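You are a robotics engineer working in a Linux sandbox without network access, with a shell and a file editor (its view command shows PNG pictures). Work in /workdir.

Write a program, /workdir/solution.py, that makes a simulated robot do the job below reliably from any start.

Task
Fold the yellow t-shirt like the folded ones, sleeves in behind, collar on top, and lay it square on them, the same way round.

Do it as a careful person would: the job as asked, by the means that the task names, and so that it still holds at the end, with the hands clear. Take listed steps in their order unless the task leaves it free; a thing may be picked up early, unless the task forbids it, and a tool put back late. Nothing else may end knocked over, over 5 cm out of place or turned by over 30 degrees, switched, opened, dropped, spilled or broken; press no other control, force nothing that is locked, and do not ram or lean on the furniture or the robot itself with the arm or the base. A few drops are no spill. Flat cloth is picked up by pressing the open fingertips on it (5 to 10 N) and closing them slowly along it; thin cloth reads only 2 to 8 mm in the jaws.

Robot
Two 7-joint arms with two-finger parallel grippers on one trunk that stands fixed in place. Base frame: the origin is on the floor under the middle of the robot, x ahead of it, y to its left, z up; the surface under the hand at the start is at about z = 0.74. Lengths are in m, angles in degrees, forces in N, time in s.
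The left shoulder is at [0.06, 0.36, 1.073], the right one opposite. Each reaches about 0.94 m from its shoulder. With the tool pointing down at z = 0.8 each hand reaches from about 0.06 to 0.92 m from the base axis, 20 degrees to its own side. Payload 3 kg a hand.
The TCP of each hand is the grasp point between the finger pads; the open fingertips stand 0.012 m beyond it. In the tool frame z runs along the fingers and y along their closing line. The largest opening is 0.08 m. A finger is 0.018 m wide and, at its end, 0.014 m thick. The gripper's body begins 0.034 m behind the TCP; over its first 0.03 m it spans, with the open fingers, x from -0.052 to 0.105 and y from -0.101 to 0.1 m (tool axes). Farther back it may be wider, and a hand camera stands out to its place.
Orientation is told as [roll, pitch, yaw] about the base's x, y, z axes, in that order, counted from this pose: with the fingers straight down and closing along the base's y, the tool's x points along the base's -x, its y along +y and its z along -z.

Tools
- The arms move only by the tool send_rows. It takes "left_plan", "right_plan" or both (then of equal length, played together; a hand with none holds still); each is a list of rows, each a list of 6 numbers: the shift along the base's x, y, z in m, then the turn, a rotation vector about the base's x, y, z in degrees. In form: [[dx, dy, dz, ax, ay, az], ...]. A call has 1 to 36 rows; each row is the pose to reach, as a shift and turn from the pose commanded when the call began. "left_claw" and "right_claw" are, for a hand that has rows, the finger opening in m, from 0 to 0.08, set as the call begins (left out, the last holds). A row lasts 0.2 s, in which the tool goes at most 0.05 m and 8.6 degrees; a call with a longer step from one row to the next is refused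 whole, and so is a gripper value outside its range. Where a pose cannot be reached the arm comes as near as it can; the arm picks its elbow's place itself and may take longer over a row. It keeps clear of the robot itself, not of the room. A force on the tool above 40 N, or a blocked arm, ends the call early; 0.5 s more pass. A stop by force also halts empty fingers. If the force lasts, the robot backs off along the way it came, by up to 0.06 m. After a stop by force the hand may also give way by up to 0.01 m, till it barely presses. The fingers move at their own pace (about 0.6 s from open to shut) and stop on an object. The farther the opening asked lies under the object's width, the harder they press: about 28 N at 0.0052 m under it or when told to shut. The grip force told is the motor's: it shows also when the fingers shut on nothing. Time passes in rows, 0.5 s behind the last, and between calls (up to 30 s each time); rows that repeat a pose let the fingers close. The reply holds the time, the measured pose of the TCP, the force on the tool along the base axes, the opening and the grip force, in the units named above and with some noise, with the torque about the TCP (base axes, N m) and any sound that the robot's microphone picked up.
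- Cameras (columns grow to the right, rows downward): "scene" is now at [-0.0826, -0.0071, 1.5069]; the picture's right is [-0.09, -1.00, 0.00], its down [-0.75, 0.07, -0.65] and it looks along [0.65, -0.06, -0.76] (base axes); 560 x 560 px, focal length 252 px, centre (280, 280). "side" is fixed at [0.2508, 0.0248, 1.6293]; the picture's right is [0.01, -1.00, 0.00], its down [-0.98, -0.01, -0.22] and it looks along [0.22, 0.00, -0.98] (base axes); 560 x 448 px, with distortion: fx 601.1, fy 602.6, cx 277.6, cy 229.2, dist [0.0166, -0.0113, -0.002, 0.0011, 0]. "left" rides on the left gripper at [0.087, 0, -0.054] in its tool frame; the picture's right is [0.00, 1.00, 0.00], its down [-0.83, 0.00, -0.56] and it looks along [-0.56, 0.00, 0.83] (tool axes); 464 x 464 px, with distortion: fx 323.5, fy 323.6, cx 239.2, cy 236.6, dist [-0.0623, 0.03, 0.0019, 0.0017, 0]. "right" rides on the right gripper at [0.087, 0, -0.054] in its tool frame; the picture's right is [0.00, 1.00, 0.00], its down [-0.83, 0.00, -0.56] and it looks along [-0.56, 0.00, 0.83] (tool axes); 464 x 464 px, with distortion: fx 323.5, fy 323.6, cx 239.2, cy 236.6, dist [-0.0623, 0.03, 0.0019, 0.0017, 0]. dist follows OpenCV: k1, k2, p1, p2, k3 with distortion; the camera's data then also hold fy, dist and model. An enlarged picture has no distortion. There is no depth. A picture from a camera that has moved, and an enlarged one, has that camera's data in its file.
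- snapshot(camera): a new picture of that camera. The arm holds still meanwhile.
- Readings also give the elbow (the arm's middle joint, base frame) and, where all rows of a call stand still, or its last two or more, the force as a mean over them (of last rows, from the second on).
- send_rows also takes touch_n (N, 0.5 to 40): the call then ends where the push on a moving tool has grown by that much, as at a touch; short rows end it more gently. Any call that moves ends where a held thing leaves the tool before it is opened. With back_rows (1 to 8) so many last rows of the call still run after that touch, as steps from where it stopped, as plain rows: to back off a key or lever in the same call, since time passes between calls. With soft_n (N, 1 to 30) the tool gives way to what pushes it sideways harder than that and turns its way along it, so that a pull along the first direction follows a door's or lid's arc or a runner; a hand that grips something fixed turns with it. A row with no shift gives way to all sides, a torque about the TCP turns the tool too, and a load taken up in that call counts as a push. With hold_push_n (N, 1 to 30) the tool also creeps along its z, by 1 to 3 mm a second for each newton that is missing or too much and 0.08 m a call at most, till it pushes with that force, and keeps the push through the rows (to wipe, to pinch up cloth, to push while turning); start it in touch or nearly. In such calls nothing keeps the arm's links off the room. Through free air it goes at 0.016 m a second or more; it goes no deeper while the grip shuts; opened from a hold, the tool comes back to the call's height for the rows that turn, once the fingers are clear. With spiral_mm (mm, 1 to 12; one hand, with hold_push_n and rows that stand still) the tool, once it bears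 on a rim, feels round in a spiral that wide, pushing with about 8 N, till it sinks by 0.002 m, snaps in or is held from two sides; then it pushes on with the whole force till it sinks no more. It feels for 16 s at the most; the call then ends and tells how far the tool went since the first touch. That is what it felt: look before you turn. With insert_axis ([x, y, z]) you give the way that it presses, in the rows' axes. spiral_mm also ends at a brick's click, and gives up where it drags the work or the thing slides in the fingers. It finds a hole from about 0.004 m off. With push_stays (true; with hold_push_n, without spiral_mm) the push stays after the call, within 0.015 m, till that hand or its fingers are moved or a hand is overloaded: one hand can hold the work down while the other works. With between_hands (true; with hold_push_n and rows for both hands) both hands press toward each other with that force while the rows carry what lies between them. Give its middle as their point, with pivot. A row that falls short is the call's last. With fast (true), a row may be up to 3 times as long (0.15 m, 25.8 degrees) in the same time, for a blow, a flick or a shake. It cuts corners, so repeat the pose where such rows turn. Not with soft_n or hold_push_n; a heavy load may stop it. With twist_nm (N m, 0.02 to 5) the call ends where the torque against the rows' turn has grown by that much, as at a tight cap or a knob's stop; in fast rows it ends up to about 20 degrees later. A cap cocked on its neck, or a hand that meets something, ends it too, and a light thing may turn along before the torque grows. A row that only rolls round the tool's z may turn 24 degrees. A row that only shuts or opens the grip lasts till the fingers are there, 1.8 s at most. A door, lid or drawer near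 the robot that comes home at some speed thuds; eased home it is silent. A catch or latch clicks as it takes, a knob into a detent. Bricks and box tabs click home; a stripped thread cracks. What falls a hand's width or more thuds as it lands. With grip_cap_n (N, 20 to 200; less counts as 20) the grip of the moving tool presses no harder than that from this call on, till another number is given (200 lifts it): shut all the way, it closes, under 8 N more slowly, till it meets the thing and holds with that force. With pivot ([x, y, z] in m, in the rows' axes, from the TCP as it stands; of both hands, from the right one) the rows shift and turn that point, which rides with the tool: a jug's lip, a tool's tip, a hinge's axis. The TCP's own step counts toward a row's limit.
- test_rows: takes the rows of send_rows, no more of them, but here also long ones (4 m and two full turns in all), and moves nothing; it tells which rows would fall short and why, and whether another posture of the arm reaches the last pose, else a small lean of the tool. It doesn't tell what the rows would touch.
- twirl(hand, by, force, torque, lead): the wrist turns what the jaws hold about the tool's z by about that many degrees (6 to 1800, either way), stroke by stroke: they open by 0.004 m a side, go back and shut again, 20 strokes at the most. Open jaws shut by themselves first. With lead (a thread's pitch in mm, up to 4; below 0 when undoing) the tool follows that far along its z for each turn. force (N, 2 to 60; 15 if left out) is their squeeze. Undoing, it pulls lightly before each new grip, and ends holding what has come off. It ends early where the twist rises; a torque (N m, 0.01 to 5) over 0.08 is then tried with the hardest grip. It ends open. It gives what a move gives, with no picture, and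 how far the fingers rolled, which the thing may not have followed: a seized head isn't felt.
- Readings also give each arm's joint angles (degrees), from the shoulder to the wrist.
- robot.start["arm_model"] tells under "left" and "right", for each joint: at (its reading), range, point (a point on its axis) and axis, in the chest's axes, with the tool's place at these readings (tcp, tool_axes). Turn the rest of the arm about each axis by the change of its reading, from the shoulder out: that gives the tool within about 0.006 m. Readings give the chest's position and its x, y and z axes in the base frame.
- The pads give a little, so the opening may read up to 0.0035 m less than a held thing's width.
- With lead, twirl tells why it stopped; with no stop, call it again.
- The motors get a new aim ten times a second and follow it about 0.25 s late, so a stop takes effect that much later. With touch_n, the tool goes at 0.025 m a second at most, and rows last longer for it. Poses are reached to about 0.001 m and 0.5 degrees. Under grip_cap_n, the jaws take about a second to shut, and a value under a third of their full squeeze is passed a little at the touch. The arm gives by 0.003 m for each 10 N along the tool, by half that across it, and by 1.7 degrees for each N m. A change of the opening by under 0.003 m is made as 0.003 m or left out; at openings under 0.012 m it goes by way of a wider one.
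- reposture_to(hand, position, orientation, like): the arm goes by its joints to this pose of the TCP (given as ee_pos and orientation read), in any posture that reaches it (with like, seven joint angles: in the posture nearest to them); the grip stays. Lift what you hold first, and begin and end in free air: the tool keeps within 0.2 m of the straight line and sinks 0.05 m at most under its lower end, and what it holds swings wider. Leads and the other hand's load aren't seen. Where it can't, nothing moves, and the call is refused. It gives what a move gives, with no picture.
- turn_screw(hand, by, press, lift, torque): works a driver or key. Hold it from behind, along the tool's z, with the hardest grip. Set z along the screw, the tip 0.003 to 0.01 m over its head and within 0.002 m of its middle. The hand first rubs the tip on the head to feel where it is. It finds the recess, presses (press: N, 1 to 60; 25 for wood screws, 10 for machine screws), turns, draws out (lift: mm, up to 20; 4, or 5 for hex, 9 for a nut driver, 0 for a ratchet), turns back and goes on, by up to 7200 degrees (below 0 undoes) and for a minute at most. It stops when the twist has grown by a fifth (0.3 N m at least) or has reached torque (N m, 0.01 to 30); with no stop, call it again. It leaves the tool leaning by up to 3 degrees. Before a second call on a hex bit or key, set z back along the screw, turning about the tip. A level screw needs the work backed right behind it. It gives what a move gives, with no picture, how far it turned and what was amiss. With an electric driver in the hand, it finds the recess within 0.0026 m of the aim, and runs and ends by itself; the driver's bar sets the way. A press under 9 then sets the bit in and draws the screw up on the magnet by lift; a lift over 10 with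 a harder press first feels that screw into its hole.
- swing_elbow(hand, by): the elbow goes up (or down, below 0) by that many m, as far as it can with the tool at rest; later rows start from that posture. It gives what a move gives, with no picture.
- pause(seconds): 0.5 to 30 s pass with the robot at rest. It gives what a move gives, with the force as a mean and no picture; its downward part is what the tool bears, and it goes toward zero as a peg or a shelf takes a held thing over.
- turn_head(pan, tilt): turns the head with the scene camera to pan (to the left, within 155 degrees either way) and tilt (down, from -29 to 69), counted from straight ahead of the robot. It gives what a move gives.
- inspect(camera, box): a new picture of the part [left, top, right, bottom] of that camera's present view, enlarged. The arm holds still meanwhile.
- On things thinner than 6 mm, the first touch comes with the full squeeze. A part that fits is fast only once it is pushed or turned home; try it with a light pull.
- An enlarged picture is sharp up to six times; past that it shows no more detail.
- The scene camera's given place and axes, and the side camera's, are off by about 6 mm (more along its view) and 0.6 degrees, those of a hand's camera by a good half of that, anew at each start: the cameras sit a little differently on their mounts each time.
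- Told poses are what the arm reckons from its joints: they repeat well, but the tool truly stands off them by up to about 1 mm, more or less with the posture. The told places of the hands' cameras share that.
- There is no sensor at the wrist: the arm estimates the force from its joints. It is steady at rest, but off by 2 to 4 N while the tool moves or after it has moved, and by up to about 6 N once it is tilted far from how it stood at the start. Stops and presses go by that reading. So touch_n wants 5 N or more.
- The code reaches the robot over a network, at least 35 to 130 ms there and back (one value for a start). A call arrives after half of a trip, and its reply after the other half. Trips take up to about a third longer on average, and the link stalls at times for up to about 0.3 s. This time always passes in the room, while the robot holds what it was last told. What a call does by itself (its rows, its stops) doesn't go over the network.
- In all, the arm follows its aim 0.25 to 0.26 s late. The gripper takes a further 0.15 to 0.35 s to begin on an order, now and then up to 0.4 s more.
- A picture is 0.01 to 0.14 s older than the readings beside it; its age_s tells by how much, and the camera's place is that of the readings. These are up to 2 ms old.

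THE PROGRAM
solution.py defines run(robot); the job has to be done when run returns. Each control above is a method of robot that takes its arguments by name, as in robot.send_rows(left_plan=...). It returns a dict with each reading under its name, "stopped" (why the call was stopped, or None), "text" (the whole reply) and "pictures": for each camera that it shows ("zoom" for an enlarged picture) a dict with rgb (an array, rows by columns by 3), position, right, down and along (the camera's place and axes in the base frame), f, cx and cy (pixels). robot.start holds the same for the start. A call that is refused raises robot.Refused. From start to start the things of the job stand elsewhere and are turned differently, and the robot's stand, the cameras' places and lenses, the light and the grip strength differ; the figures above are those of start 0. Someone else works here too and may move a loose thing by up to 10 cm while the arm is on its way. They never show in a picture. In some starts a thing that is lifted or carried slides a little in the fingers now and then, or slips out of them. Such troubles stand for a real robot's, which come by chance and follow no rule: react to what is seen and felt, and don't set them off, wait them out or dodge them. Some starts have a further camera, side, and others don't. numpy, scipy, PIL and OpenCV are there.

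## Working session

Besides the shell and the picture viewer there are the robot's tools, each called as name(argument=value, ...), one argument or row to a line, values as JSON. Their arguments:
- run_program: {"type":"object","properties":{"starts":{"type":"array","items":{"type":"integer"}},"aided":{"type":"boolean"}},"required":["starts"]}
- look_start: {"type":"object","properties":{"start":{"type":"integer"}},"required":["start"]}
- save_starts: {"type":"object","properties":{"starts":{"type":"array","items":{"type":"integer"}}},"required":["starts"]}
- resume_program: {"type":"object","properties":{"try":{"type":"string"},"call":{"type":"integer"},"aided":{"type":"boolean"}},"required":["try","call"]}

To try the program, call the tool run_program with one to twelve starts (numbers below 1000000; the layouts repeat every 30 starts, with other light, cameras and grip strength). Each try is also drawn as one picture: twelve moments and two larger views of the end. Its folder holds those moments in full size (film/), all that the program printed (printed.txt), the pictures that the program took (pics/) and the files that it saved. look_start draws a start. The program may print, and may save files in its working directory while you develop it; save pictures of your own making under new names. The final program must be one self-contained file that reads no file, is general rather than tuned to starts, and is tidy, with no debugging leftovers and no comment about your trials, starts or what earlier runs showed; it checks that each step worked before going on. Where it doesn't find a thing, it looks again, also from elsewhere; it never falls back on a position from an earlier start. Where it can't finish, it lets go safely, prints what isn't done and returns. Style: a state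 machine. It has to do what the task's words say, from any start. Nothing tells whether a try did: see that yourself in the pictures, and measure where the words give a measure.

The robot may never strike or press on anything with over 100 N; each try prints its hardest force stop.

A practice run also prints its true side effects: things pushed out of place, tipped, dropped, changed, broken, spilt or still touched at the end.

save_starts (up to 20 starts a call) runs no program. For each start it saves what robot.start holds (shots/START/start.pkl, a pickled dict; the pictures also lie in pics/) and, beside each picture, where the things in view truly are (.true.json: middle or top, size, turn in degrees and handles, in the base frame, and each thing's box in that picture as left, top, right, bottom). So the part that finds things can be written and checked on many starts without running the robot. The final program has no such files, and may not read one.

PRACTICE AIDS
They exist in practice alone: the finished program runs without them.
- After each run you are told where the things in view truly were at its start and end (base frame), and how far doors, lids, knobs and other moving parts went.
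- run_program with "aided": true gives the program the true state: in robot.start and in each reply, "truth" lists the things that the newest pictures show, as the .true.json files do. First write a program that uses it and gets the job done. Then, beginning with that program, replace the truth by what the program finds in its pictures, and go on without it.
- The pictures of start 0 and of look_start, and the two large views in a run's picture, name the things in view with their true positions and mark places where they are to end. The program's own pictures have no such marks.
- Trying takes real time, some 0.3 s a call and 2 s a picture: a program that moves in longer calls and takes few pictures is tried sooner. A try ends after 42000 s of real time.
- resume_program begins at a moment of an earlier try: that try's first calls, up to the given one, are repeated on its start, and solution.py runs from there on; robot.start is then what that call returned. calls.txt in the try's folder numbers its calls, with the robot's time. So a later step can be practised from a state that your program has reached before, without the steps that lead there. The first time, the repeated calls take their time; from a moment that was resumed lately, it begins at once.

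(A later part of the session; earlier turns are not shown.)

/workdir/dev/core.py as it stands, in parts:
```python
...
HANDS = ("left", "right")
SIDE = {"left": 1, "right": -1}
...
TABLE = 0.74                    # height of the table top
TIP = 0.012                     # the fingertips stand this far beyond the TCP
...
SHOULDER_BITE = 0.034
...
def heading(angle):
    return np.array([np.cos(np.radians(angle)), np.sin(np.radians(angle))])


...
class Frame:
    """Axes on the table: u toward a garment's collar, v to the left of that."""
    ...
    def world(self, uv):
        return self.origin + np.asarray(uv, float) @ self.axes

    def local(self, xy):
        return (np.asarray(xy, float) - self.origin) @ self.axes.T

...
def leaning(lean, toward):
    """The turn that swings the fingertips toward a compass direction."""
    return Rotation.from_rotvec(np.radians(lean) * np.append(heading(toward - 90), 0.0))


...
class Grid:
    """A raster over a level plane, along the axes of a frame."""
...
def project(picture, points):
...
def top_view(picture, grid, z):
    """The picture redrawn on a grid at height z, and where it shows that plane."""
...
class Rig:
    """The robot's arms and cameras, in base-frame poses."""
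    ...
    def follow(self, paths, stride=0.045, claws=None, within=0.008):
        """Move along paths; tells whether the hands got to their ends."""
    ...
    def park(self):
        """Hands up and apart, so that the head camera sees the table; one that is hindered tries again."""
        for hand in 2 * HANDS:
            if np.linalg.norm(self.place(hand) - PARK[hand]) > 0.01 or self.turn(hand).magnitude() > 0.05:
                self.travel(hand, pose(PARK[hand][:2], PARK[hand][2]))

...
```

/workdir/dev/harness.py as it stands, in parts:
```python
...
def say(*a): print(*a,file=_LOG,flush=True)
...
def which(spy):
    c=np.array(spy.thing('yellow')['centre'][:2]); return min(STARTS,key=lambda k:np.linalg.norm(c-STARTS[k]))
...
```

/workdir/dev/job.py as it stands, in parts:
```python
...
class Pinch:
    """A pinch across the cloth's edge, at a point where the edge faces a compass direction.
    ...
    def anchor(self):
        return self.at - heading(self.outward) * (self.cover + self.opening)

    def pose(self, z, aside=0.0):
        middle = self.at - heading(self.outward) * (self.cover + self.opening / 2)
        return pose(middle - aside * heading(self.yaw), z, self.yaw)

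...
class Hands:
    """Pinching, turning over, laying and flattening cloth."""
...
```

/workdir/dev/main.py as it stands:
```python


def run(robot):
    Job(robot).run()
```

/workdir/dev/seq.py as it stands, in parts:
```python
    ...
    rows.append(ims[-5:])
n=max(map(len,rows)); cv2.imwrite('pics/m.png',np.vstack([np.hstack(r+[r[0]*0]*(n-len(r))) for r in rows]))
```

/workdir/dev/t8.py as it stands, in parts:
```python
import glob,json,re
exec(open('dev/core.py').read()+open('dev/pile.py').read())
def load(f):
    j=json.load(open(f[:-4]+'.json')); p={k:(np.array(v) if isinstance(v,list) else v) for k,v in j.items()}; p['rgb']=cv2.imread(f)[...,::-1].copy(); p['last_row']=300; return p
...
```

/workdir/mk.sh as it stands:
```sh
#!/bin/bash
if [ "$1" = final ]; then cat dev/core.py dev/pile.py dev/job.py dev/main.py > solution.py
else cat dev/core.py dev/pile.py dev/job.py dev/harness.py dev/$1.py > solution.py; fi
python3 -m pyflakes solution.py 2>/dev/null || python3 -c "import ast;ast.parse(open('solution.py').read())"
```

```bash
cd /workdir; grep -h '!!' runs/031*/log.txt | sed 's/; the commanded.*//' | cut -c1-330; python3 - <<'E'
import pickle,glob,numpy as np
f=sorted(glob.glob('shots/*/start.pkl'))[0]; S=pickle.load(open(f,'rb')); m=S['arm_model']
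for h in ('left','right'):
    print(h,{k:(v if k!='joints' else '') for k,v in m[h].items()} if isinstance(m[h],dict) else m[h])
    for j in m[h].get('joints',[]): print('  ',j)
E
ls runs/031_start170/pics | tr '\n' ' '
```

```text
#55 send t=101.1 w=1093 | l [0.497,0.147,0.894] [-5,-12,-92] Fz=0.5 gap=23.6 g=0 E=[0.22,0.43,1.35] | r [0.483,-0.224,0.894] [5,-12,86] Fz=-0.1 gap=23.6 g=0 E=[0.15,-0.34,1.39] !! stopped in row 6 (left hand): the arm was blocked
#52 send t=87.2 w=880 | l [0.608,0.085,0.856] [1,-6,-87] Fz=-0.1 gap=2.5 g=40 E=[0.33,0.45,1.23] | r [0.615,-0.09,0.856] [-2,-6,94] Fz=1.1 gap=2.5 g=40 E=[0.28,-0.31,1.31] !! stopped in row 5 (left hand): the arm was blocked
#59 send t=98.5 w=970 | l [0.715,0.176,0.878] [0,0,-87] Fz=0.7 gap=30.5 g=0 E=[0.34,0.44,1.22] | r [0.726,-0.183,0.878] [0,0,93] Fz=0.8 gap=29.5 g=0 E=[0.32,-0.33,1.27] !! stopped in row 4 (left hand): the arm was blocked
#76 send t=128.6 w=1132 | l [0.439,0.143,0.882] [-5,-12,-71] Fz=-0.4 gap=23.9 g=0 E=[0.23,0.54,1.28] | r [0.5,-0.187,0.891] [5,-12,108] Fz=1.5 gap=23.4 g=0 E=[0.18,-0.33,1.38] !! stopped in row 5 (left hand): the arm was blocked (forearm on something outside)
left {'at': [11.84, -2.51, 4.97, 135.94, 0.1, 46.57, 16.71], 'range': [[-164.0, 164.0], [-99.0, 99.0], [-164.0, 164.0], [6.0, 174.0], [-164.0, 164.0], [-33.0, 179.0], [-209.0, 119.0]], 'point': [[0.06, 0.36, 0.0], [0.06, 0.36, 0.0], [0.0465, 0.3628, 0.3157], [0.1254, 0.339, 0.3193], [0.4468, 0.2428, 0.1151], [0.4468, 0.2428, 0.1151], [0.5311, 0.2177, 0.0081]], 'axis': [[0.0, 0.0, -1.0], [0.2051, 0.9787, 0.0], [0.0429, -0.009, -0.999], [0.289, 0.9573, 0.0038], [-0.6958, 0.2074, 0.6876], [0.2878, 0.9577, 0.0025], [-0.0004, -0.0024, 1.0]], 'slides': [False, False, False, False, False, False, False], 'tcp': [0.5312, 0.2179, -0.0919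], 'tool_axes': [[-1.0, 0.0004, -0.0004], [0.0004, 1.0, 0.0024], [0.0004, 0.0024, -1.0]]}
right {'at': [11.27, 0.87, 4.48, 126.05, -0.1, 53.09, 15.79], 'range': [[-164.0, 164.0], [-99.0, 99.0], [-164.0, 164.0], [6.0, 174.0], [-164.0, 164.0], [-33.0, 179.0], [-209.0, 119.0]], 'point': [[0.06, -0.36, 0.0], [0.06, -0.36, 0.0], [0.0647, -0.3591, 0.316], [0.1441, -0.3367, 0.3147], [0.4872, -0.2397, 0.15], [0.4872, -0.2397, 0.15], [0.5719, -0.2157, 0.043]], 'axis': [[0.0, 0.0, 1.0], [-0.1955, 0.9807, 0.0], [0.0149, 0.003, 0.9999], [-0.2715, 0.9624, 0.0012], [0.7693, 0.2178, -0.6006], [-0.2725, 0.9622, -0.0001], [-0.0001, -0.0002, -1.0]], 'slides': [False, False, False, False, False, False, False], 'tcp': [0.5719, -0.2157, -0.057], 'tool_axes': [[-1.0, -0.0004, 0.0001], [-0.0004, 1.0, -0.0002], [-0.0001, -0.0002, -1.0]]}
000_left.json 000_left.png 000_right.json 000_right.png 000_scene.json 000_scene.png 000_side.json 000_side.png 002_right.json 002_right.png 004_right.json 004_right.png 007_right.json 007_right.png 009_right.json 009_right.png 013_scene.json 013_scene.png 014_zoom.json 014_zoom.png 016_right.json 016_right.png 017_left.json 017_left.png 032_scene.json 032_scene.png 033_zoom.json 033_zoom.png 035_left.json 035_left.png 036_right.json 036_right.png 051_scene.json 051_scene.png 052_zoom.json 052_zoom.png 054_right.json 054_right.png 058_left.json 058_left.png 059_right.json 059_right.png 077_scene.json 077_scene.png 078_zoom.json 078_zoom.png 079_scene.json 079_scene.png 080_zoom.json 080_zoom.png 082_right.json 082_right.png 086_left.json 086_left.png 087_right.json 087_right.png 103_scene.json 103_scene.png 104_zoom.json 104_zoom.png 105_scene.json 105_scene.png 106_zoom.json 106_zoom.png 108_right.json 108_right.png 110_right.json 110_right.png 113_right.json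 113_right.png 115_right.json 115_right.png 117_zoom.json 117_zoom.png 120_right.json 120_right.png 128_zoom.json 128_zoom.png 135_right.json 135_right.png 141_right.json 141_right.png 155_right.json 155_right.png 158_right.json 158_right.png 165_zoom.json 165_zoom.png 172_right.json 172_right.png 176_scene.json 176_scene.png 177_zoom.json 177_zoom.png 179_right.json 179_right.png 183_scene.json 183_scene.png 184_zoom.json 184_zoom.png 186_right.json 186_right.png 190_scene.json 190_scene.png 191_zoom.json 191_zoom.png 193_right.json 193_right.png 197_scene.json 197_scene.png 198_zoom.json 198_zoom.png 200_right.json 200_right.png 204_scene.json 204_scene.png 205_zoom.json 205_zoom.png 207_right.json 207_right.png 211_scene.json 211_scene.png 212_zoom.json 212_zoom.png 214_right.json 214_right.png 218_scene.json 218_scene.png 219_zoom.json 219_zoom.png 221_right.json 221_right.png 
```

```bash
cd /workdir; python3 - <<'E'
import glob,re
rows=[]
for f in sorted(glob.glob('runs/0[0-3][0-9]*/log.txt')):
    for l in open(f):
        m=re.search(r'\| l (\[[^\]]*\]) (\[[^\]]*\]) .*?E=\[([^\]]*)\]',l)
        if m:
            e=[float(x) for x in m.group(3).split(',')]
            if e[1]>0.405 or '!!' in l and 'blocked' in l: rows.append((e[1],e,m.group(1),m.group(2),f.split('/')[1],l.split()[0],l.split()[1],'BLOCKED' if 'blocked' in l else ''))
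for r in sorted(rows,reverse=True)[:40]: print(*r[1:])
print(len(rows))
import json,cv2,numpy as np
exec(open('dev/core.py').read())
d='runs/031_start170/pics/000_scene'; P=json.load(open(d+'.json')); im=cv2.imread(d+'.png'); im=cv2.resize(im,None,fx=2,fy=2)
P={k:(np.array(v) if isinstance(v,list) and k!='dist' else v) for k,v in P.items()}
for z,col in ((0,(0,255,0)),(0.74,(0,255,255))):
  for y in (0.4,0.5,0.6,0.7,0.8):
    c,r=project(P,[[x,y,z] for x in np.linspace(0.1,2,30)]); pts=(np.c_[c,r]*2).astype(np.int32); cv2.polylines(im,[pts],False,col,1); cv2.putText(im,str(y),tuple(map(int,pts[6])),0,0.45,col,1)
cv2.imwrite('pics/m.png',im)
E
```

```text
[0.23, 0.54, 1.28] [0.439,0.143,0.882] [-5,-12,-71] 031_start174 #76 send BLOCKED
[0.12, 0.53, 1.35] [0.52,0.299,1.02] [-0.0,0.0,0.0] 006_start5 [fold edge] 
[0.12, 0.53, 1.35] [0.52,0.299,1.021] [-0.0,0.0,0.0] 006_start5 [lift] t=40.8 
[0.12, 0.53, 1.35] [0.52,0.299,1.021] [-0.0,0.0,0.0] 006_start5 [lay] t=49.9 
[0.12, 0.53, 1.35] [0.52,0.299,1.021] [-0.0,0.0,0.0] 006_start5 [carry] t=45.8 
[0.34, 0.52, 1.15] [0.323,0.056,0.825] [0,0,-99] 007_start4 #37 send 
[0.34, 0.52, 1.14] [0.338,0.063,0.805] [0,0,-100] 007_start4 #45 send 
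[0.34, 0.52, 1.14] [0.337,0.063,0.806] [0,0,-100] 007_start4 #47 send 
[0.34, 0.52, 1.14] [0.327,0.065,0.803] [0,0,-99] 007_start4 #41 send 
[0.34, 0.52, 1.14] [0.327,0.065,0.802] [0,0,-99] 007_start4 #42 send 
[0.33, 0.52, 1.18] [0.373,0.07,0.81] [0,-2,-91] 007_start4 #49 send 
[0.33, 0.52, 1.15] [0.328,0.065,0.815] [0,0,-99] 007_start4 #40 send 
[0.33, 0.52, 1.15] [0.322,0.062,0.823] [0,0,2] 007_start4 #33 repo 
[0.33, 0.52, 1.14] [0.33,0.067,0.8] [0,0,-100] 007_start4 #43 send 
[0.33, 0.51, 1.18] [0.323,0.061,0.824] [0,-1,2] 007_start4 #32 send 
[0.33, 0.51, 1.17] [0.374,0.061,0.806] [0,-2,-100] 007_start4 #48 send 
[0.29, 0.49, 1.26] [0.44,0.045,0.882] [-5,-12,-70] 031_start174 #75 send 
[0.17, 0.48, 1.36] [0.337,0.169,0.852] [-5,-11,-86] 026_start61 #76 send BLOCKED
[0.35, 0.45, 1.18] [0.348,0.01,0.812] [0,0,1] 007_start2 #32 send 
[0.33, 0.45, 1.23] [0.608,0.085,0.856] [1,-6,-87] 031_start170 #52 send BLOCKED
[0.26, 0.45, 1.32] [0.25,0.059,0.842] [-5,-12,-70] 027_start144 #74 send 
[0.19, 0.45, 1.36] [0.311,0.124,0.851] [-4,-12,-91] 027_start134 #56 send BLOCKED
[0.34, 0.44, 1.22] [0.715,0.176,0.878] [0,0,-87] 031_start170 #59 send BLOCKED
[0.26, 0.44, 1.32] [0.247,0.055,0.841] [-5,-12,-70] 027_start144 #73 send 
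[0.14, 0.44, 1.38] [0.303,0.17,0.85] [0,0,0] 013_start23 #51 send 
[0.12, 0.44, 1.38] [0.294,0.198,0.849] [0,0,-1] 022_start63 #53 send BLOCKED
[0.27, 0.43, 1.31] [0.226,0.045,0.842] [-5,-12,-71] 031_start174 #74 send 
[0.22, 0.43, 1.35] [0.497,0.147,0.894] [-5,-12,-92] 031_start161 #55 send BLOCKED
[0.18, 0.43, 1.37] [0.349,0.141,0.852] [-5,-12,-88] 026_start62 #54 send BLOCKED
[0.17, 0.43, 1.37] [0.362,0.159,0.854] [-5,-12,-80] 027_start123 #56 send BLOCKED
[0.17, 0.43, 1.37] [0.36,0.159,0.852] [-5,-12,-87] 026_start79 #79 send BLOCKED
[0.17, 0.43, 1.37] [0.349,0.149,0.854] [-5,-12,-74] 027_start149 #56 send BLOCKED
[0.17, 0.43, 1.37] [0.288,0.135,0.848] [-5,-12,-87] 027_start140 #56 send BLOCKED
[0.14, 0.43, 1.38] [0.307,0.17,0.85] [0,0,0] 012_start23 #51 send 
[0.14, 0.43, 1.38] [0.3,0.169,0.85] [0,0,0] 010_start11 #46 send 
[0.29, 0.42, 1.3] [0.382,0.197,0.78] [15,-11,-102] 031_start162 #51 send 
[0.29, 0.42, 1.29] [0.381,0.197,0.78] [15,-11,-102] 031_start162 #50 send 
[0.22, 0.42, 1.35] [0.387,0.091,0.865] [-5,-12,-91] 031_start164 #57 send 
[0.13, 0.42, 1.39] [0.427,0.25,0.882] [0,0,0] 031_start175 #76 send 
[0.13, 0.42, 1.39] [0.296,0.169,0.85] [0,0,0] 010_start17 #46 send 
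59
```

View /workdir/pics/m.png

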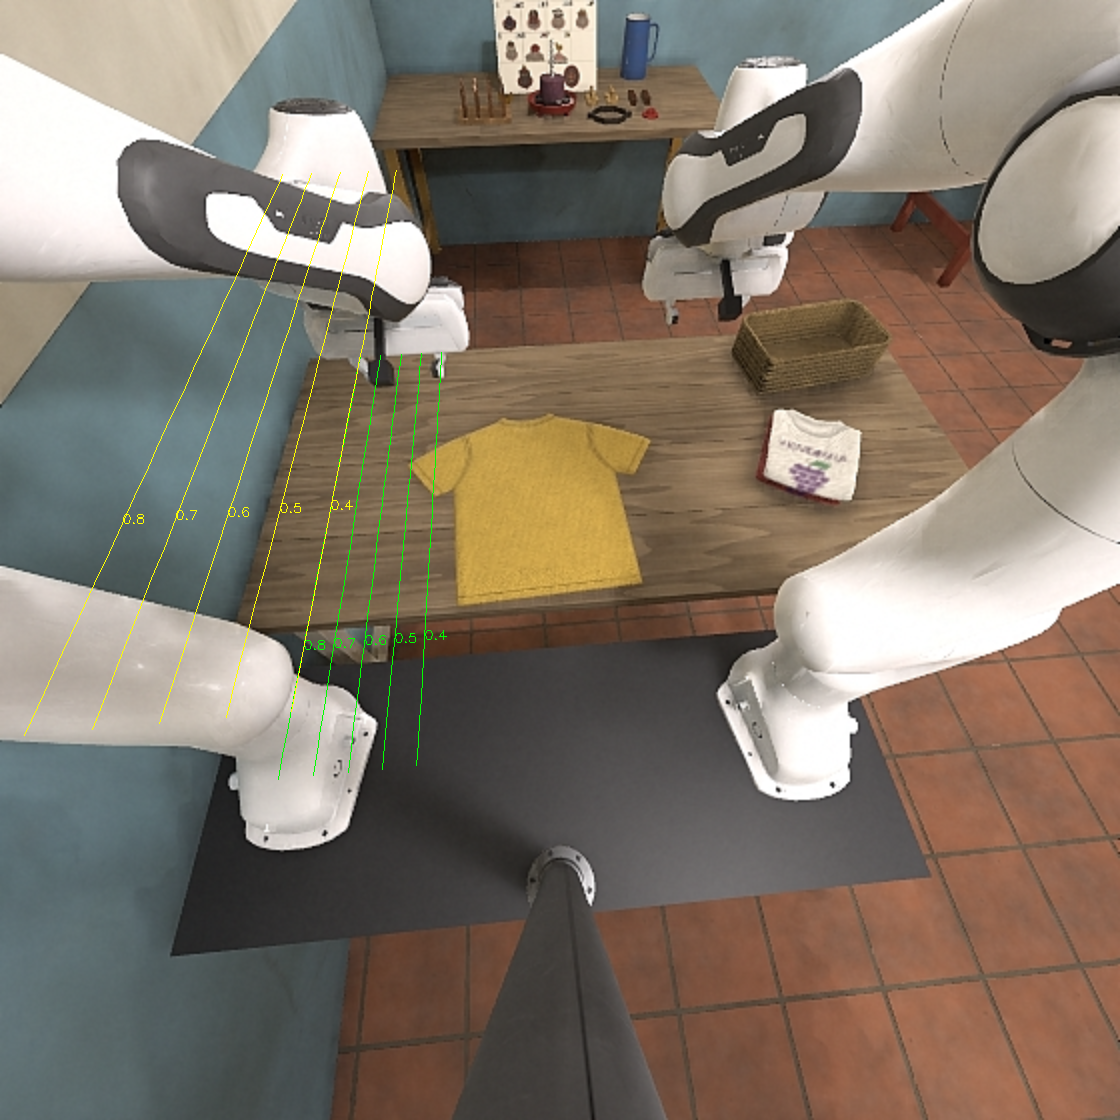

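```bash
cd /workdir; cat > dev/t10.py <<'E'
import glob,json,cv2,numpy as np,re
exec(open('dev/core.py').read())
res={}
for d in sorted(glob.glob('runs/0[23][0-9]_start*')):
    s=int(d.split('start')[1]); f=d+'/pics/000_scene'
    try: P=json.load(open(f+'.json')); im=cv2.imread(f+'.png')[...,::-1]
    except Exception: continue
    P={k:(np.array(v) if isinstance(v,list) and k!='dist' else v) for k,v in P.items()}; P['rgb']=im
    g=Grid(Frame(),(0.26,0.6),(0.35,1.0),0.004); rgb,seen=top_view(P,g,0.74)
    wood=(rgb[...,0]>rgb[...,2]*1.12)&seen
    ys=[]
    for i in range(0,wood.shape[0],4):
        k=np.argmin(wood[i]); 
        if k>10 and seen[i,k+3 if k+3<wood.shape[1] else k]: ys.append((g.xy[i,k,0],g.xy[i,k,1]))
    if ys:
        ys=np.array(ys); res.setdefault(s%30,[]).append((s,round(np.median(ys[:6,1]),3),round(np.median(ys[-6:,1]),3)))
for k in sorted(res): print(k,[tuple(map(float,r[1:])) for r in res[k]][:5])
E
python3 dev/t10.py; ls shots | head -3; python3 -c "
import json,glob
print([t['name'] for t in json.load(open(sorted(glob.glob('/workdir/shots/*/pics/*scene.true.json'))[0]))])" 2>&1 | tail -1
```

```text
0 [(0.626, 0.626), (0.604, 0.634), (0.642, 0.642)]
1 [(0.582, 0.588), (0.59, 0.59)]
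2 [(0.522, 0.53), (0.538, 0.538)]
3 [(0.522, 0.526), (0.534, 0.534), (0.546, 0.546)]
4 [(0.586, 0.586)]
5 [(0.654, 0.654), (0.618, 0.622), (0.642, 0.642)]
6 [(0.578, 0.578), (0.578, 0.574), (0.574, 0.574)]
7 [(0.594, 0.594), (0.582, 0.582)]
8 [(0.52, 0.518), (0.518, 0.514)]
9 [(0.602, 0.602)]
10 [(0.59, 0.59)]
11 [(0.542, 0.542), (0.53, 0.53)]
12 [(0.642, 0.646), (0.642, 0.646), (0.646, 0.646)]
13 [(0.534, 0.534)]
14 [(0.554, 0.554), (0.526, 0.522), (0.534, 0.534)]
15 [(0.59, 0.588)]
16 [(0.594, 0.594)]
17 [(0.586, 0.588), (0.592, 0.598)]
18 [(0.586, 0.59)]
19 [(0.532, 0.53)]
20 [(0.53, 0.534), (0.534, 0.534), (0.53, 0.53)]
21 [(0.634, 0.634), (0.612, 0.622), (0.628, 0.63)]
22 [(0.582, 0.582), (0.594, 0.594)]
23 [(0.586, 0.59), (0.582, 0.582)]
24 [(0.63, 0.626), (0.634, 0.634), (0.558, 0.65)]
25 [(0.56, 0.586), (0.598, 0.598)]
26 [(0.586, 0.586), (0.578, 0.578)]
27 [(0.642, 0.638)]
28 [(0.574, 0.586)]
29 [(0.538, 0.534), (0.538, 0.534), (0.546, 0.55)]
0
1
10
TypeError: string indices must be integers, not 'str'
```

```bash
cd /workdir; python3 - <<'E'
import glob,re,collections,numpy as np
D=collections.defaultdict(list)
for f in sorted(glob.glob('runs/0[23][0-9]*/log.txt')):
    if f.split('/')[1][:3] not in ('022','023','027','031'): continue
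    st='?';n=0;k=collections.Counter()
    for l in open(f):
        if l.startswith('STATE'): st=l.split()[1]; k[st]+=1; n=0; continue
        m=re.search(r'\| l (\[[^\]]*\]) (\[[^\]]*\]) .*?E=\[([^\]]*)\]',l)
        if m:
            n+=1; D[(st,min(k[st],2),n,l.split()[1])].append(float(m.group(3).split(',')[1]))
for k in sorted(D):
    v=np.array(D[k])
    if len(v)>8: print(k,len(v),np.percentile(v,[0,50,90,100]).round(2),(v>0.39).sum())
E
```

```text
('check_pile', 1, 1, 'send') 46 [0.35 0.36 0.36 0.37] 0
('check_pile', 1, 2, 'send') 46 [0.35 0.36 0.36 0.37] 0
('find_shirt', 1, 1, 'repo') 48 [0.35 0.36 0.36 0.36] 0
('fold_half', 1, 1, 'send') 43 [0.23 0.27 0.29 0.35] 0
('fold_half', 1, 2, 'send') 43 [0.22 0.26 0.29 0.35] 0
('fold_half', 1, 3, 'send') 43 [0.22 0.26 0.29 0.35] 0
('fold_half', 1, 4, 'send') 43 [0.22 0.26 0.29 0.35] 0
('fold_half', 1, 5, 'send') 42 [0.12 0.19 0.31 0.45] 2
('fold_half', 1, 6, 'send') 42 [0.13 0.19 0.31 0.42] 2
('fold_half', 1, 7, 'send') 42 [0.12 0.29 0.32 0.4 ] 2
('fold_half', 1, 8, 'send') 42 [0.18 0.32 0.37 0.44] 2
('fold_half', 1, 9, 'repo') 10 [0.35 0.36 0.36 0.37] 0
('fold_half', 1, 9, 'send') 32 [0.23 0.36 0.43 0.45] 6
('fold_half', 1, 10, 'repo') 20 [0.35 0.36 0.36 0.36] 0
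('fold_half', 1, 10, 'send') 11 [0.24 0.34 0.42 0.43] 2
('fold_side', 1, 1, 'send') 48 [0.27 0.31 0.35 0.36] 0
('fold_side', 1, 2, 'send') 48 [0.27 0.31 0.35 0.37] 0
('fold_side', 1, 3, 'send') 48 [0.27 0.31 0.35 0.37] 0
('fold_side', 1, 4, 'send') 48 [0.27 0.31 0.35 0.37] 0
('fold_side', 1, 5, 'send') 48 [0.13 0.17 0.29 0.35] 0
('fold_side', 1, 6, 'send') 48 [0.13 0.16 0.2  0.21] 0
('fold_side', 1, 7, 'send') 48 [0.13 0.16 0.21 0.22] 0
('fold_side', 1, 8, 'send') 48 [0.13 0.17 0.29 0.31] 0
('fold_side', 1, 9, 'send') 40 [0.16 0.3  0.31 0.32] 0
('fold_side', 1, 10, 'repo') 36 [0.35 0.36 0.36 0.37] 0
('fold_side', 2, 1, 'send') 48 [0.12 0.17 0.22 0.25] 0
('fold_side', 2, 2, 'send') 48 [0.11 0.15 0.19 0.21] 0
('fold_side', 2, 3, 'send') 48 [0.1  0.15 0.19 0.21] 0
('fold_side', 2, 4, 'send') 48 [0.1  0.15 0.19 0.21] 0
('fold_side', 2, 5, 'send') 48 [0.14 0.18 0.22 0.25] 0
('fold_side', 2, 6, 'send') 48 [0.14 0.18 0.22 0.25] 0
('fold_side', 2, 7, 'send') 48 [0.18 0.22 0.26 0.29] 0
('fold_side', 2, 8, 'send') 48 [0.19 0.25 0.33 0.34] 0
('fold_side', 2, 9, 'repo') 11 [0.35 0.36 0.36 0.36] 0
('fold_side', 2, 9, 'send') 37 [0.2  0.34 0.34 0.34] 0
('fold_side', 2, 10, 'repo') 33 [0.35 0.35 0.36 0.36] 0
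('recover', 2, 1, 'send') 14 [0.35 0.36 0.37 0.37] 0
('recover', 2, 2, 'send') 14 [0.35 0.36 0.37 0.37] 0
```

```bash
cd /workdir; python3 - <<'E'
import glob,re,numpy as np
G={}
for f in sorted(glob.glob('runs/0[23][0-9]*/log.txt')):
    if f.split('/')[1][:3] not in ('022','023','026','027','031'): continue
    s=int(f.split('/')[1].split('start')[1]); L=open(f).read().split('\n'); st=None; g=None; ey=[]
    for l in L:
        if l.startswith('STATE'): st=l.split()[1]
        if st=='fold_half':
            m=re.findall(r'\| \w \[([^\]]*)\] \[([^\]]*)\] .*?E=\[([^\]]*)\]',l)
            if len(m)==2 and 'left_c=0.0 ' in l:
                g=[[float(x) for x in m[i][0].split(',')[:2]] for i in (0,1)]+[int(m[0][1].split(',')[2])+90]; ey=[]
            elif len(m)==2 and g: ey.append(float(m[0][2].split(',')[1]))
    if g: G.setdefault(s%30,[]).append((s,g,ey[:5]))
for k in sorted(G):
    for s,g,ey in G[k][-2:]: print(k,s,g,ey)
open('dev/geo.py','w').write('GEO='+repr({k:G[k][-1][1] for k in sorted(G)})+'\n')
E
```

```text
0 60 [[0.734, 0.034], [0.684, -0.149], -13] [0.3, 0.3, 0.31, 0.29, 0.3]
0 150 [[0.73, 0.049], [0.694, -0.136], -10] [0.3, 0.3, 0.3, 0.29, 0.34]
1 121 [[0.717, 0.121], [0.725, -0.054], 2] [0.25, 0.25, 0.32, 0.36, 0.35]
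1 61 [[0.716, 0.112], [0.73, -0.059], 5] [0.18, 0.18, 0.33, 0.38, 0.48]
2 122 [[0.749, 0.012], [0.746, -0.162], -1] [0.18, 0.18, 0.31, 0.34, 0.36]
2 62 [[0.741, 0.026], [0.745, -0.167], 1] [0.17, 0.17, 0.31, 0.34, 0.43]
3 123 [[0.728, 0.037], [0.756, -0.139], 9] [0.16, 0.16, 0.27, 0.3, 0.43]
3 153 [[0.726, 0.033], [0.75, -0.132], 8] [0.16, 0.16, 0.27, 0.3, 0.34]
4 124 [[0.714, 0.076], [0.729, -0.105], 6] [0.15, 0.15, 0.31, 0.35, 0.38]
5 125 [[0.692, 0.049], [0.677, -0.114], -6] [0.26, 0.26, 0.31, 0.35, 0.37]
5 155 [[0.7, 0.046], [0.677, -0.124], -8] [0.28, 0.28, 0.3, 0.28, 0.36]
6 66 [[0.687, 0.063], [0.705, -0.126], 6] [0.2, 0.21, 0.18, 0.19, 0.25]
6 156 [[0.682, 0.064], [0.702, -0.126], 6] [0.21, 0.21, 0.19, 0.2, 0.23]
7 127 [[0.729, 0.042], [0.726, -0.139], 1] [0.18, 0.18, 0.31, 0.35, 0.37]
7 67 [[0.717, 0.047], [0.723, -0.134], 2] [0.17, 0.17, 0.31, 0.35, 0.4]
8 68 [[0.706, -0.004], [0.731, -0.185], 7] [0.15, 0.15, 0.19]
8 128 [[0.705, -0.001], [0.729, -0.18], 8] [0.15, 0.15, 0.25, 0.28, 0.39]
9 129 [[0.713, 0.156], [0.744, -0.024], 12] [0.15, 0.15, 0.32, 0.37, 0.39]
10 130 [[0.741, 0.014], [0.711, -0.15], -11] [0.26, 0.26, 0.32, 0.33, 0.36]
11 131 [[0.737, -0.038], [0.731, -0.205], -2] [0.19, 0.19, 0.17, 0.18, 0.25]
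11 161 [[0.738, -0.038], [0.734, -0.205], -4] [0.17, 0.17, 0.3, 0.33, 0.36]
12 132 [[0.759, 0.132], [0.735, -0.038], -8] [0.4, 0.4, 0.31, 0.32, 0.32]
12 162 [[0.759, 0.137], [0.732, -0.047], -9] [0.42, 0.42, 0.31, 0.32, 0.34]
13 73 [[0.744, 0.091], [0.745, -0.087], 2] [0.21, 0.21, 0.26, 0.35]
14 134 [[0.671, -0.013], [0.667, -0.191], -2] [0.16, 0.16, 0.28, 0.32, 0.45]
14 164 [[0.675, -0.015], [0.666, -0.191], -2] [0.16, 0.16, 0.28, 0.33, 0.37]
15 135 [[0.713, 0.05], [0.708, -0.124], -2] [0.2, 0.2, 0.33, 0.37, 0.36]
16 76 [[0.694, 0.076], [0.722, -0.093], 10] [0.12, 0.13, 0.12, 0.35]
17 77 [[0.713, 0.027], [0.718, -0.14], 3] [0.15, 0.15, 0.22, 0.31]
17 137 [[0.705, 0.035], [0.714, -0.137], 5] [0.13, 0.13, 0.29, 0.33, 0.41]
18 138 [[0.752, 0.097], [0.732, -0.082], -5] [0.31, 0.31, 0.3, 0.3, 0.31]
19 79 [[0.754, 0.064], [0.767, -0.118], 3] [0.19, 0.19, 0.32, 0.35, 0.43]
20 140 [[0.672, 0.089], [0.679, -0.087], 3] [0.19, 0.19, 0.3, 0.37, 0.43]
20 170 [[0.676, 0.09], [0.685, -0.09], 4] [0.24, 0.24, 0.24, 0.24, 0.26]
21 141 [[0.729, 0.215], [0.75, 0.043], 8] [0.28, 0.28, 0.36, 0.39, 0.37]
21 171 [[0.685, 0.22], [0.717, 0.037], 11] [0.18, 0.18, 0.27, 0.32, 0.32]
22 82 [[0.732, 0.061], [0.705, -0.108], -8] [0.33, 0.31, 0.3, 0.3, 0.3]
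22 142 [[0.729, 0.067], [0.706, -0.105], -9] [0.31, 0.31, 0.3, 0.29, 0.3]
23 83 [[0.727, 0.094], [0.762, -0.08], 12] [0.28, 0.14, 0.14, 0.29, 0.32]
23 143 [[0.731, 0.086], [0.766, -0.082], 10] [0.16, 0.16, 0.3, 0.33, 0.4]
24 144 [[0.678, 0.2], [0.738, 0.027], 19] [0.28, 0.28, 0.3, 0.44, 0.45]
24 174 [[0.658, 0.188], [0.713, 0.016], 18] [0.37, 0.37, 0.39, 0.43, 0.49]
25 85 [[0.696, 0.196], [0.76, 0.028], 21] [0.23, 0.23, 0.2, 0.2, 0.25]
25 175 [[0.666, 0.173], [0.733, 0.005], 22] [0.24, 0.24, 0.27, 0.31, 0.37]
26 86 [[0.692, 0.13], [0.749, -0.046], 18] [0.2, 0.2, 0.25]
26 146 [[0.689, 0.143], [0.749, -0.041], 18] [0.19, 0.19, 0.17, 0.18, 0.24]
27 87 [[0.74, 0.106], [0.761, -0.071], 5] [0.2, 0.2, 0.24, 0.21]
28 88 [[0.747, 0.102], [0.713, -0.069], -11] [0.4, 0.4, 0.31, 0.32, 0.32]
29 149 [[0.698, 0.077], [0.738, -0.084], 16] [0.19, 0.19, 0.25, 0.28, 0.43]
29 179 [[0.688, 0.083], [0.734, -0.091], 16] [0.16, 0.16, 0.25, 0.29, 0.34]
```

```bash
cd /workdir; cat > dev/e13.py <<'E'
def arc2(p,hinge,slack,landing,spread,tilt,ramp,pre):
    reach,along=hinge.local(p.anchor()); lead=hinge.local(p.pose(0)[0][:2])-[slack+reach,along]; poses=[]
    for part in np.arange(0,15)/14:
        cos,sin=np.cos(np.pi*part),np.sin(np.pi*part)
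        xy=hinge.world([slack+reach*cos,along]+lead*max(0.0,1-2*part))
        place,turn=pose(xy,TABLE+0.02+TIP+0.002+0.7*reach*sin+landing*part,p.yaw,pre+(spread-pre)*min(1.0,ramp*part),p.yaw)
        poses.append((place,leaning(tilt*part**2,hinge.angle)*turn))
    return poses
def experiment(spy):
    V=VAR[which(spy)]; say('VAR',V); rig=Rig(spy); H=Hands(rig)
    for k in V.get('geos',(12,24,20,11,28,21,8,14)):
        l,r,a=GEO[k]; P={h:Pinch(np.array(x)+0.014*heading(a),a,a-SIDE[h]*90,SHOULDER_BITE,-0.003) for h,x in zip(HANDS,(l,r))}
        hinge=Frame((P['left'].at+P['right'].at)/2-0.2135*heading(a),a)
        A={h:arc2(p,hinge,0.014,0.028,V['spread'],V['tilt'],V['ramp'],V['pre']) for h,p in P.items()}
        for h in A:
            place,turn=A[h][-1]; way=a+180
            A[h]+=[(place+[*heading(way)*far,up],leaning(V['lean']*q,way)*turn) for far,up,q in ((0.007,0,0.5),(0.014,0,1),(0.035,0,1),(0.055,0,1),(0.067,0.025,1),(0.067,0.06,1))]
        rig.park(); rig.follow({h:[(A[h][0][0]+[0,0,0.05],A[h][0][1])] for h in A},claws={h:0.03 for h in A})
        T=[]
        for i in range(len(A['left'])):
            ok=rig.follow({h:[A[h][i]] for h in A}); n=rig.now
            T.append((n['left_elbow'][1],n['right_elbow'][1],ok)); say('Q',k,i,n['left_joint angles'],n['right_joint angles'])
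        say('L',k,' '.join(f"{100*t[0]:3.0f}"+('' if t[2] else '!') for t in T)); say('R',k,' '.join(f"{-100*t[1]:3.0f}" for t in T))
E
cat > dev/var13.py <<'E'
VAR={12:dict(spread=12,tilt=15,ramp=2,pre=0,lean=20),27:dict(spread=20,tilt=15,ramp=4,pre=0,lean=20),5:dict(spread=12,tilt=0,ramp=2,pre=0,lean=0),
0:dict(spread=12,tilt=15,ramp=2,pre=12,lean=20),21:dict(spread=25,tilt=15,ramp=2,pre=10,lean=20),24:dict(spread=18,tilt=0,ramp=4,pre=0,lean=10)}
E
cat dev/geo.py dev/var13.py dev/e13.py > dev/_r.py; ./mk.sh _r
```

```text
(no output)
```

run_program(
  starts=[12,27,5,0,21,24],
  aided=true,
)

```text
start 12: the program ran to its end; ended at 266 s after 192 calls; force stops 0; side effects: none; picture: runs/032_start12/film.png
truly, at the start (base frame, m): yellow t-shirt middle [0.566, 0.069, 0.742], its own corners (two of the hem, then the upper outer ends) [[0.313, -0.062, 0.742], [0.361, 0.268, 0.742], [0.716, 0.302, 0.743], [0.643, -0.197, 0.743]], the middle of its top edge [0.767, 0.04, 0.742], 100% lying open; folded white t-shirt middle [0.543, -0.372, 0.771], turned -61.0 degrees; folded red t-shirt middle [0.55, -0.368, 0.75], turned -64.0 degrees
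truly, at the end (base frame, m): yellow t-shirt middle [0.566, 0.069, 0.742], its own corners (two of the hem, then the upper outer ends) [[0.313, -0.062, 0.742], [0.361, 0.268, 0.742], [0.716, 0.302, 0.743], [0.643, -0.197, 0.743]], the middle of its top edge [0.767, 0.04, 0.742], 100% lying open; folded white t-shirt middle [0.543, -0.372, 0.771], turned -61.0 degrees; folded red t-shirt middle [0.55, -0.368, 0.75], turned -64.0 degrees

start 27: the program ran to its end; ended at 276 s after 192 calls; force stops 0; side effects: none; picture: runs/032_start27/film.png
truly, at the start (base frame, m): yellow t-shirt middle [0.574, -0.011, 0.742], its own corners (two of the hem, then the upper outer ends) [[0.366, -0.206, 0.742], [0.323, 0.124, 0.742], [0.656, 0.254, 0.743], [0.72, -0.247, 0.743]], the middle of its top edge [0.775, 0.015, 0.742], 100% lying open; folded white t-shirt middle [0.577, -0.48, 0.771], turned -79.0 degrees; folded red t-shirt middle [0.588, -0.468, 0.75], turned -82.0 degrees
truly, at the end (base frame, m): yellow t-shirt middle [0.574, -0.011, 0.742], its own corners (two of the hem, then the upper outer ends) [[0.366, -0.206, 0.742], [0.323, 0.124, 0.742], [0.656, 0.254, 0.743], [0.72, -0.247, 0.743]], the middle of its top edge [0.775, 0.015, 0.742], 100% lying open

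start 5: the program ran to its end; ended at 245 s after 192 calls; force stops 0; side effects: none; picture: runs/032_start5/film.png
truly, at the start (base frame, m): yellow t-shirt middle [0.508, -0.012, 0.742], its own corners (two of the hem, then the upper outer ends) [[0.256, -0.145, 0.742], [0.301, 0.185, 0.742], [0.656, 0.223, 0.743], [0.588, -0.277, 0.743]], the middle of its top edge [0.709, -0.039, 0.742], 100% lying open; folded white t-shirt middle [0.454, -0.436, 0.771], turned -79.0 degrees; folded red t-shirt middle [0.465, -0.423, 0.75], turned -82.0 degrees
truly, at the end (base frame, m): yellow t-shirt middle [0.508, -0.012, 0.742], its own corners (two of the hem, then the upper outer ends) [[0.256, -0.145, 0.742], [0.301, 0.185, 0.742], [0.656, 0.223, 0.743], [0.588, -0.277, 0.743]], the middle of its top edge [0.709, -0.039, 0.742], 100% lying open; folded white t-shirt middle [0.454, -0.436, 0.771], turned -79.0 degrees; folded red t-shirt middle [0.465, -0.423, 0.75], turned -82.0 degrees

start 0: the program ran to its end; ended at 266 s after 192 calls; force stops 0; side effects: none; picture: runs/032_start0/film.png
truly, at the start (base frame, m): yellow t-shirt middle [0.536, -0.012, 0.742], its own corners (two of the hem, then the upper outer ends) [[0.277, -0.13, 0.742], [0.341, 0.196, 0.742], [0.698, 0.213, 0.743], [0.6, -0.282, 0.743]], the middle of its top edge [0.735, -0.051, 0.742], 100% lying open; folded white t-shirt middle [0.462, -0.406, 0.771], turned -108.0 degrees; folded red t-shirt middle [0.471, -0.405, 0.75], turned -110.0 degrees
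truly, at the end (base frame, m): yellow t-shirt middle [0.536, -0.012, 0.742], its own corners (two of the hem, then the upper outer ends) [[0.277, -0.13, 0.742], [0.341, 0.196, 0.742], [0.698, 0.213, 0.743], [0.6, -0.282, 0.743]], the middle of its top edge [0.735, -0.051, 0.742], 100% lying open; folded white t-shirt middle [0.462, -0.406, 0.771], turned -108.0 degrees; folded red t-shirt middle [0.471, -0.405, 0.75], turned -110.0 degrees

start 21: the program ran to its end; ended at 280 s after 192 calls; force stops 0; side effects: none; picture: runs/032_start21/film.png
truly, at the start (base frame, m): yellow t-shirt middle [0.563, 0.103, 0.742], its own corners (two of the hem, then the upper outer ends) [[0.358, -0.096, 0.742], [0.31, 0.234, 0.742], [0.64, 0.369, 0.743], [0.713, -0.13, 0.743]], the middle of its top edge [0.764, 0.133, 0.742], 100% lying open; folded white t-shirt middle [0.485, -0.323, 0.771], turned -92.0 degrees; folded red t-shirt middle [0.495, -0.321, 0.75], turned -94.0 degrees
truly, at the end (base frame, m): yellow t-shirt middle [0.563, 0.103, 0.742], its own corners (two of the hem, then the upper outer ends) [[0.358, -0.096, 0.742], [0.31, 0.234, 0.742], [0.64, 0.369, 0.743], [0.713, -0.13, 0.743]], the middle of its top edge [0.764, 0.133, 0.742], 100% lying open; folded white t-shirt middle [0.485, -0.323, 0.771], turned -92.0 degrees; folded red t-shirt middle [0.495, -0.321, 0.75], turned -94.0 degrees

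start 24: the program ran to its end; ended at 278 s after 192 calls; force stops 0; side effects: none; picture: runs/032_start24/film.png
truly, at the start (base frame, m): yellow t-shirt middle [0.584, 0.066, 0.742], its own corners (two of the hem, then the upper outer ends) [[0.418, -0.166, 0.742], [0.311, 0.149, 0.742], [0.611, 0.342, 0.743], [0.774, -0.136, 0.743]], the middle of its top edge [0.776, 0.131, 0.742], 100% lying open; folded white t-shirt middle [0.488, -0.419, 0.771], turned -115.0 degrees
truly, at the end (base frame, m): yellow t-shirt middle [0.584, 0.066, 0.742], its own corners (two of the hem, then the upper outer ends) [[0.418, -0.166, 0.742], [0.311, 0.149, 0.742], [0.611, 0.342, 0.743], [0.774, -0.136, 0.743]], the middle of its top edge [0.776, 0.131, 0.742], 100% lying open; folded white t-shirt middle [0.488, -0.419, 0.771], turned -115.0 degrees; folded red t-shirt middle [0.497, -0.415, 0.75], turned -118.0 degrees
```

```bash
cd /workdir; for s in 12 27 5 0 21 24; do grep -h -E '^(VAR|L |Trace)' runs/032_start$s/log.txt; grep -c '!!' runs/032_start$s/log.txt; done; grep -h -E '^R ' runs/032_start12/log.txt
```

```text
VAR {'spread': 12, 'tilt': 15, 'ramp': 2, 'pre': 0, 'lean': 20}
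L 12  30  31  32  33  34  35  35  35  34  33  32  32  32  32  30  32  32  32  32  32  32
L 24  32  32  33  33  33  33  33  32  31  31  31  30  28  23  19  24  19  19  20  21  23
L 20  28  29  30  31  31  32  32  32  31  31  30  30  30  28  26  23  19  20  20  22  23
L 11  22  22  24  25  26  27  28  29  29  29  29  28  27  24  20  26  30  30  29  31  32
L 28  29  30  31  32  33  34  34  34  34  33  32  31  31  32  28  31  31  31  31  31  32
L 21  33  34  34  35  35  35  34  33  32  32  31  31  30  19  15  18  20  21  22  33  33!
L 8  24  25  26  27  28  28  28  29  29  28  28  27  25  23  20  23  27  26  26  27  29
L 14  24  25  26  27  28  29  30  30  30  30  29  29  28  24  21  16  15  16  16  18!  18!
0
VAR {'spread': 20, 'tilt': 15, 'ramp': 4, 'pre': 0, 'lean': 20}
L 12  30  32  34  36  37  38  38  37  36  34  32  32  32  34  34  35  34  34  33  31  30
L 24  32  33  35  36  37  35  34  32  30  30  29  29  30  28  22  26  30  29  28  30  29
L 20  28  30  32  34  35  35  34  33  31  30  29  29  32  31  25  28  33  33  32  33  39
L 11  22  24  26  28  30  31  31  32  32  31  31  30  28  25  23  27  31  31  30  32  34
L 28  29  31  33  35  36  37  37  36  35  33  32  31  32  33  32  33  33  32  32  31  31
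L 21  33  35  36  38  38  37  35  33  31  30  30  30  30  29  18  21  24  24  25  32  41
L 8  24  26  27  29  30  30  30  30  30  29  28  26  23  20  17  21  27  26  25  26  30
L 14  24  26  28  30  31  32  32  32  31  31  30  30  27  25  22  26  29  29  28  30  33
0
VAR {'spread': 12, 'tilt': 0, 'ramp': 2, 'pre': 0, 'lean': 0}
L 12  30  31  32  33  34  34  35  35  34  34  33  33  33  33  33  33  33  33  33  30  28
L 24  32  32  33  33  33  33  33  32  32  31  31  30  30  28  27  27  26  26  26  27  30
L 20  28  29  30  31  32  32  32  32  31  31  30  30  29  29  27  27  27  27  27  28  28
L 11  23  24  26  27  29  31  32  33  33  33  33  32  31  30  29  29  29  28  28  29  31
L 28  29  30  30  32  33  34  34  34  34  33  32  32  32  32  33  33  33  33  33  30  28
L 21  33  34  34  34  35  34  34  33  32  32  32  32  31  30  28  28  28  28  27  29  30
L 8  24  25  26  27  27  28  29  29  29  29  28  28  27  25  24  23  23  23  22  24  26
L 14  24  25  26  27  28  29  30  30  30  30  29  29  28  27  26  25  25  25  25  27  28
0
VAR {'spread': 12, 'tilt': 15, 'ramp': 2, 'pre': 12, 'lean': 20}
L 12  32  32  32  33  33  34  34  34  34  33  33  32  32  31  30  32  32  32  31  32  32
L 24  33  33  33  33  33  32  32  32  32  32  31  30  28  23  19  24  19  20  20  21  23
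L 20  30  30  30  31  31  31  31  31  31  31  31  30  31  29  28  28  34  33  32  35  41
L 11  24  24  25  26  27  27  28  28  29  29  28  28  26  24  20  26  29  29  29  30  32
L 28  30  31  31  32  33  33  33  33  33  32  32  32  31  31  28  31  31  31  31  31  32
L 21  34  34  34  34  34  34  33  33  33  32  32  32  30  19  15  18  20  21  22  33  34!
L 8  26  26  27  27  27  28  28  28  28  28  27  26  25  22  18  23  27  26  25  27  29
L 14  26  26  27  27  28  28  29  29  29  29  29  29  27  24  16  15  16  16  17  18!  18!
0
VAR {'spread': 25, 'tilt': 15, 'ramp': 2, 'pre': 10, 'lean': 20}
L 12  31  32  33  35  36  36  37  37  36  34  33  32  33  34  35  35  35  34  34  32  30
L 24  33  34  34  35  35  34  33  32  30  30  30  29  27  23  19  21  23  23  23  25  30
L 20  30  31  32  32  33  34  34  33  31  30  29  29  28  27  23  24  25  25  25  27  31
L 11  24  24  26  27  29  30  31  32  32  32  32  31  30  28  27  29  32  31  31  32  34
L 28  30  31  33  33  34  35  36  36  35  34  32  32  32  33  34  35  34  34  34  31  29
L 21  34  35  36  36  36  36  35  33  32  31  30  30  30  31  29  29  30  30  29  30  32
L 8  26  27  28  29  30  30  31  31  31  30  29  27  24  21  19  23  27  26  25  26  29
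L 14  26  27  28  29  30  31  32  32  32  31  32  31  30  29  24  27  31  31  30  31  35
0
VAR {'spread': 18, 'tilt': 0, 'ramp': 4, 'pre': 0, 'lean': 10}
L 12  30  32  33  35  36  37  37  36  35  34  33  33  33  34  35  35  34  34  34  32  31
L 24  32  33  34  36  36  35  34  32  31  30  30  29  29  30  24  27  27  27  26  28  30
L 20  28  30  32  34  34  34  34  33  31  30  30  30  29  30  30  29  29  29  29  29  29
L 11  22  23  26  28  29  30  31  31  31  31  31  31  30  29  28  29  30  30  30  31  32
L 28  29  30  32  34  36  36  36  36  35  34  33  32  32  33  34  34  34  34  33  31  30
L 21  33  34  36  37  37  36  35  33  32  31  30  30  30  30  30  30  31  30  30  29  30
L 8  24  26  27  29  30  30  30  30  30  30  29  28  27  25  23  26  27  27  26  27  30
L 14  24  26  28  30  31  31  32  31  31  31  30  30  29  28  27  28  29  29  29  30!  32!
0
R 12  26  27  27  28  29  30  30  30  30  30  29  28  27  24  19  25  30  29  28  29  32
R 24  24  25  26  27  29  30  31  32  32  32  31  31  31  31  31  29  29  29  29  30  31
R 20  28  29  30  31  32  32  32  32  32  31  31  30  29  25  22  26  27  27  27  30  33
R 11  33  33  34  34  35  35  35  34  33  32  32  31  31  28  25  29  30  30  30  31  33
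R 28  27  28  28  29  30  30  30  30  30  30  29  29  27  25  21  25  30  29  28  30  32
R 21  22  23  24  26  27  29  30  31  31  31  30  30  29  26  23  28  32  31  31  33  35
R 8  32  33  34  34  35  36  35  35  34  33  32  32  32  31  30  32  33  32  32  32  26
R 14  32  33  34  34  34  34  34  33  32  32  32  32  31  29  25  27  29  29  29  30  30
```

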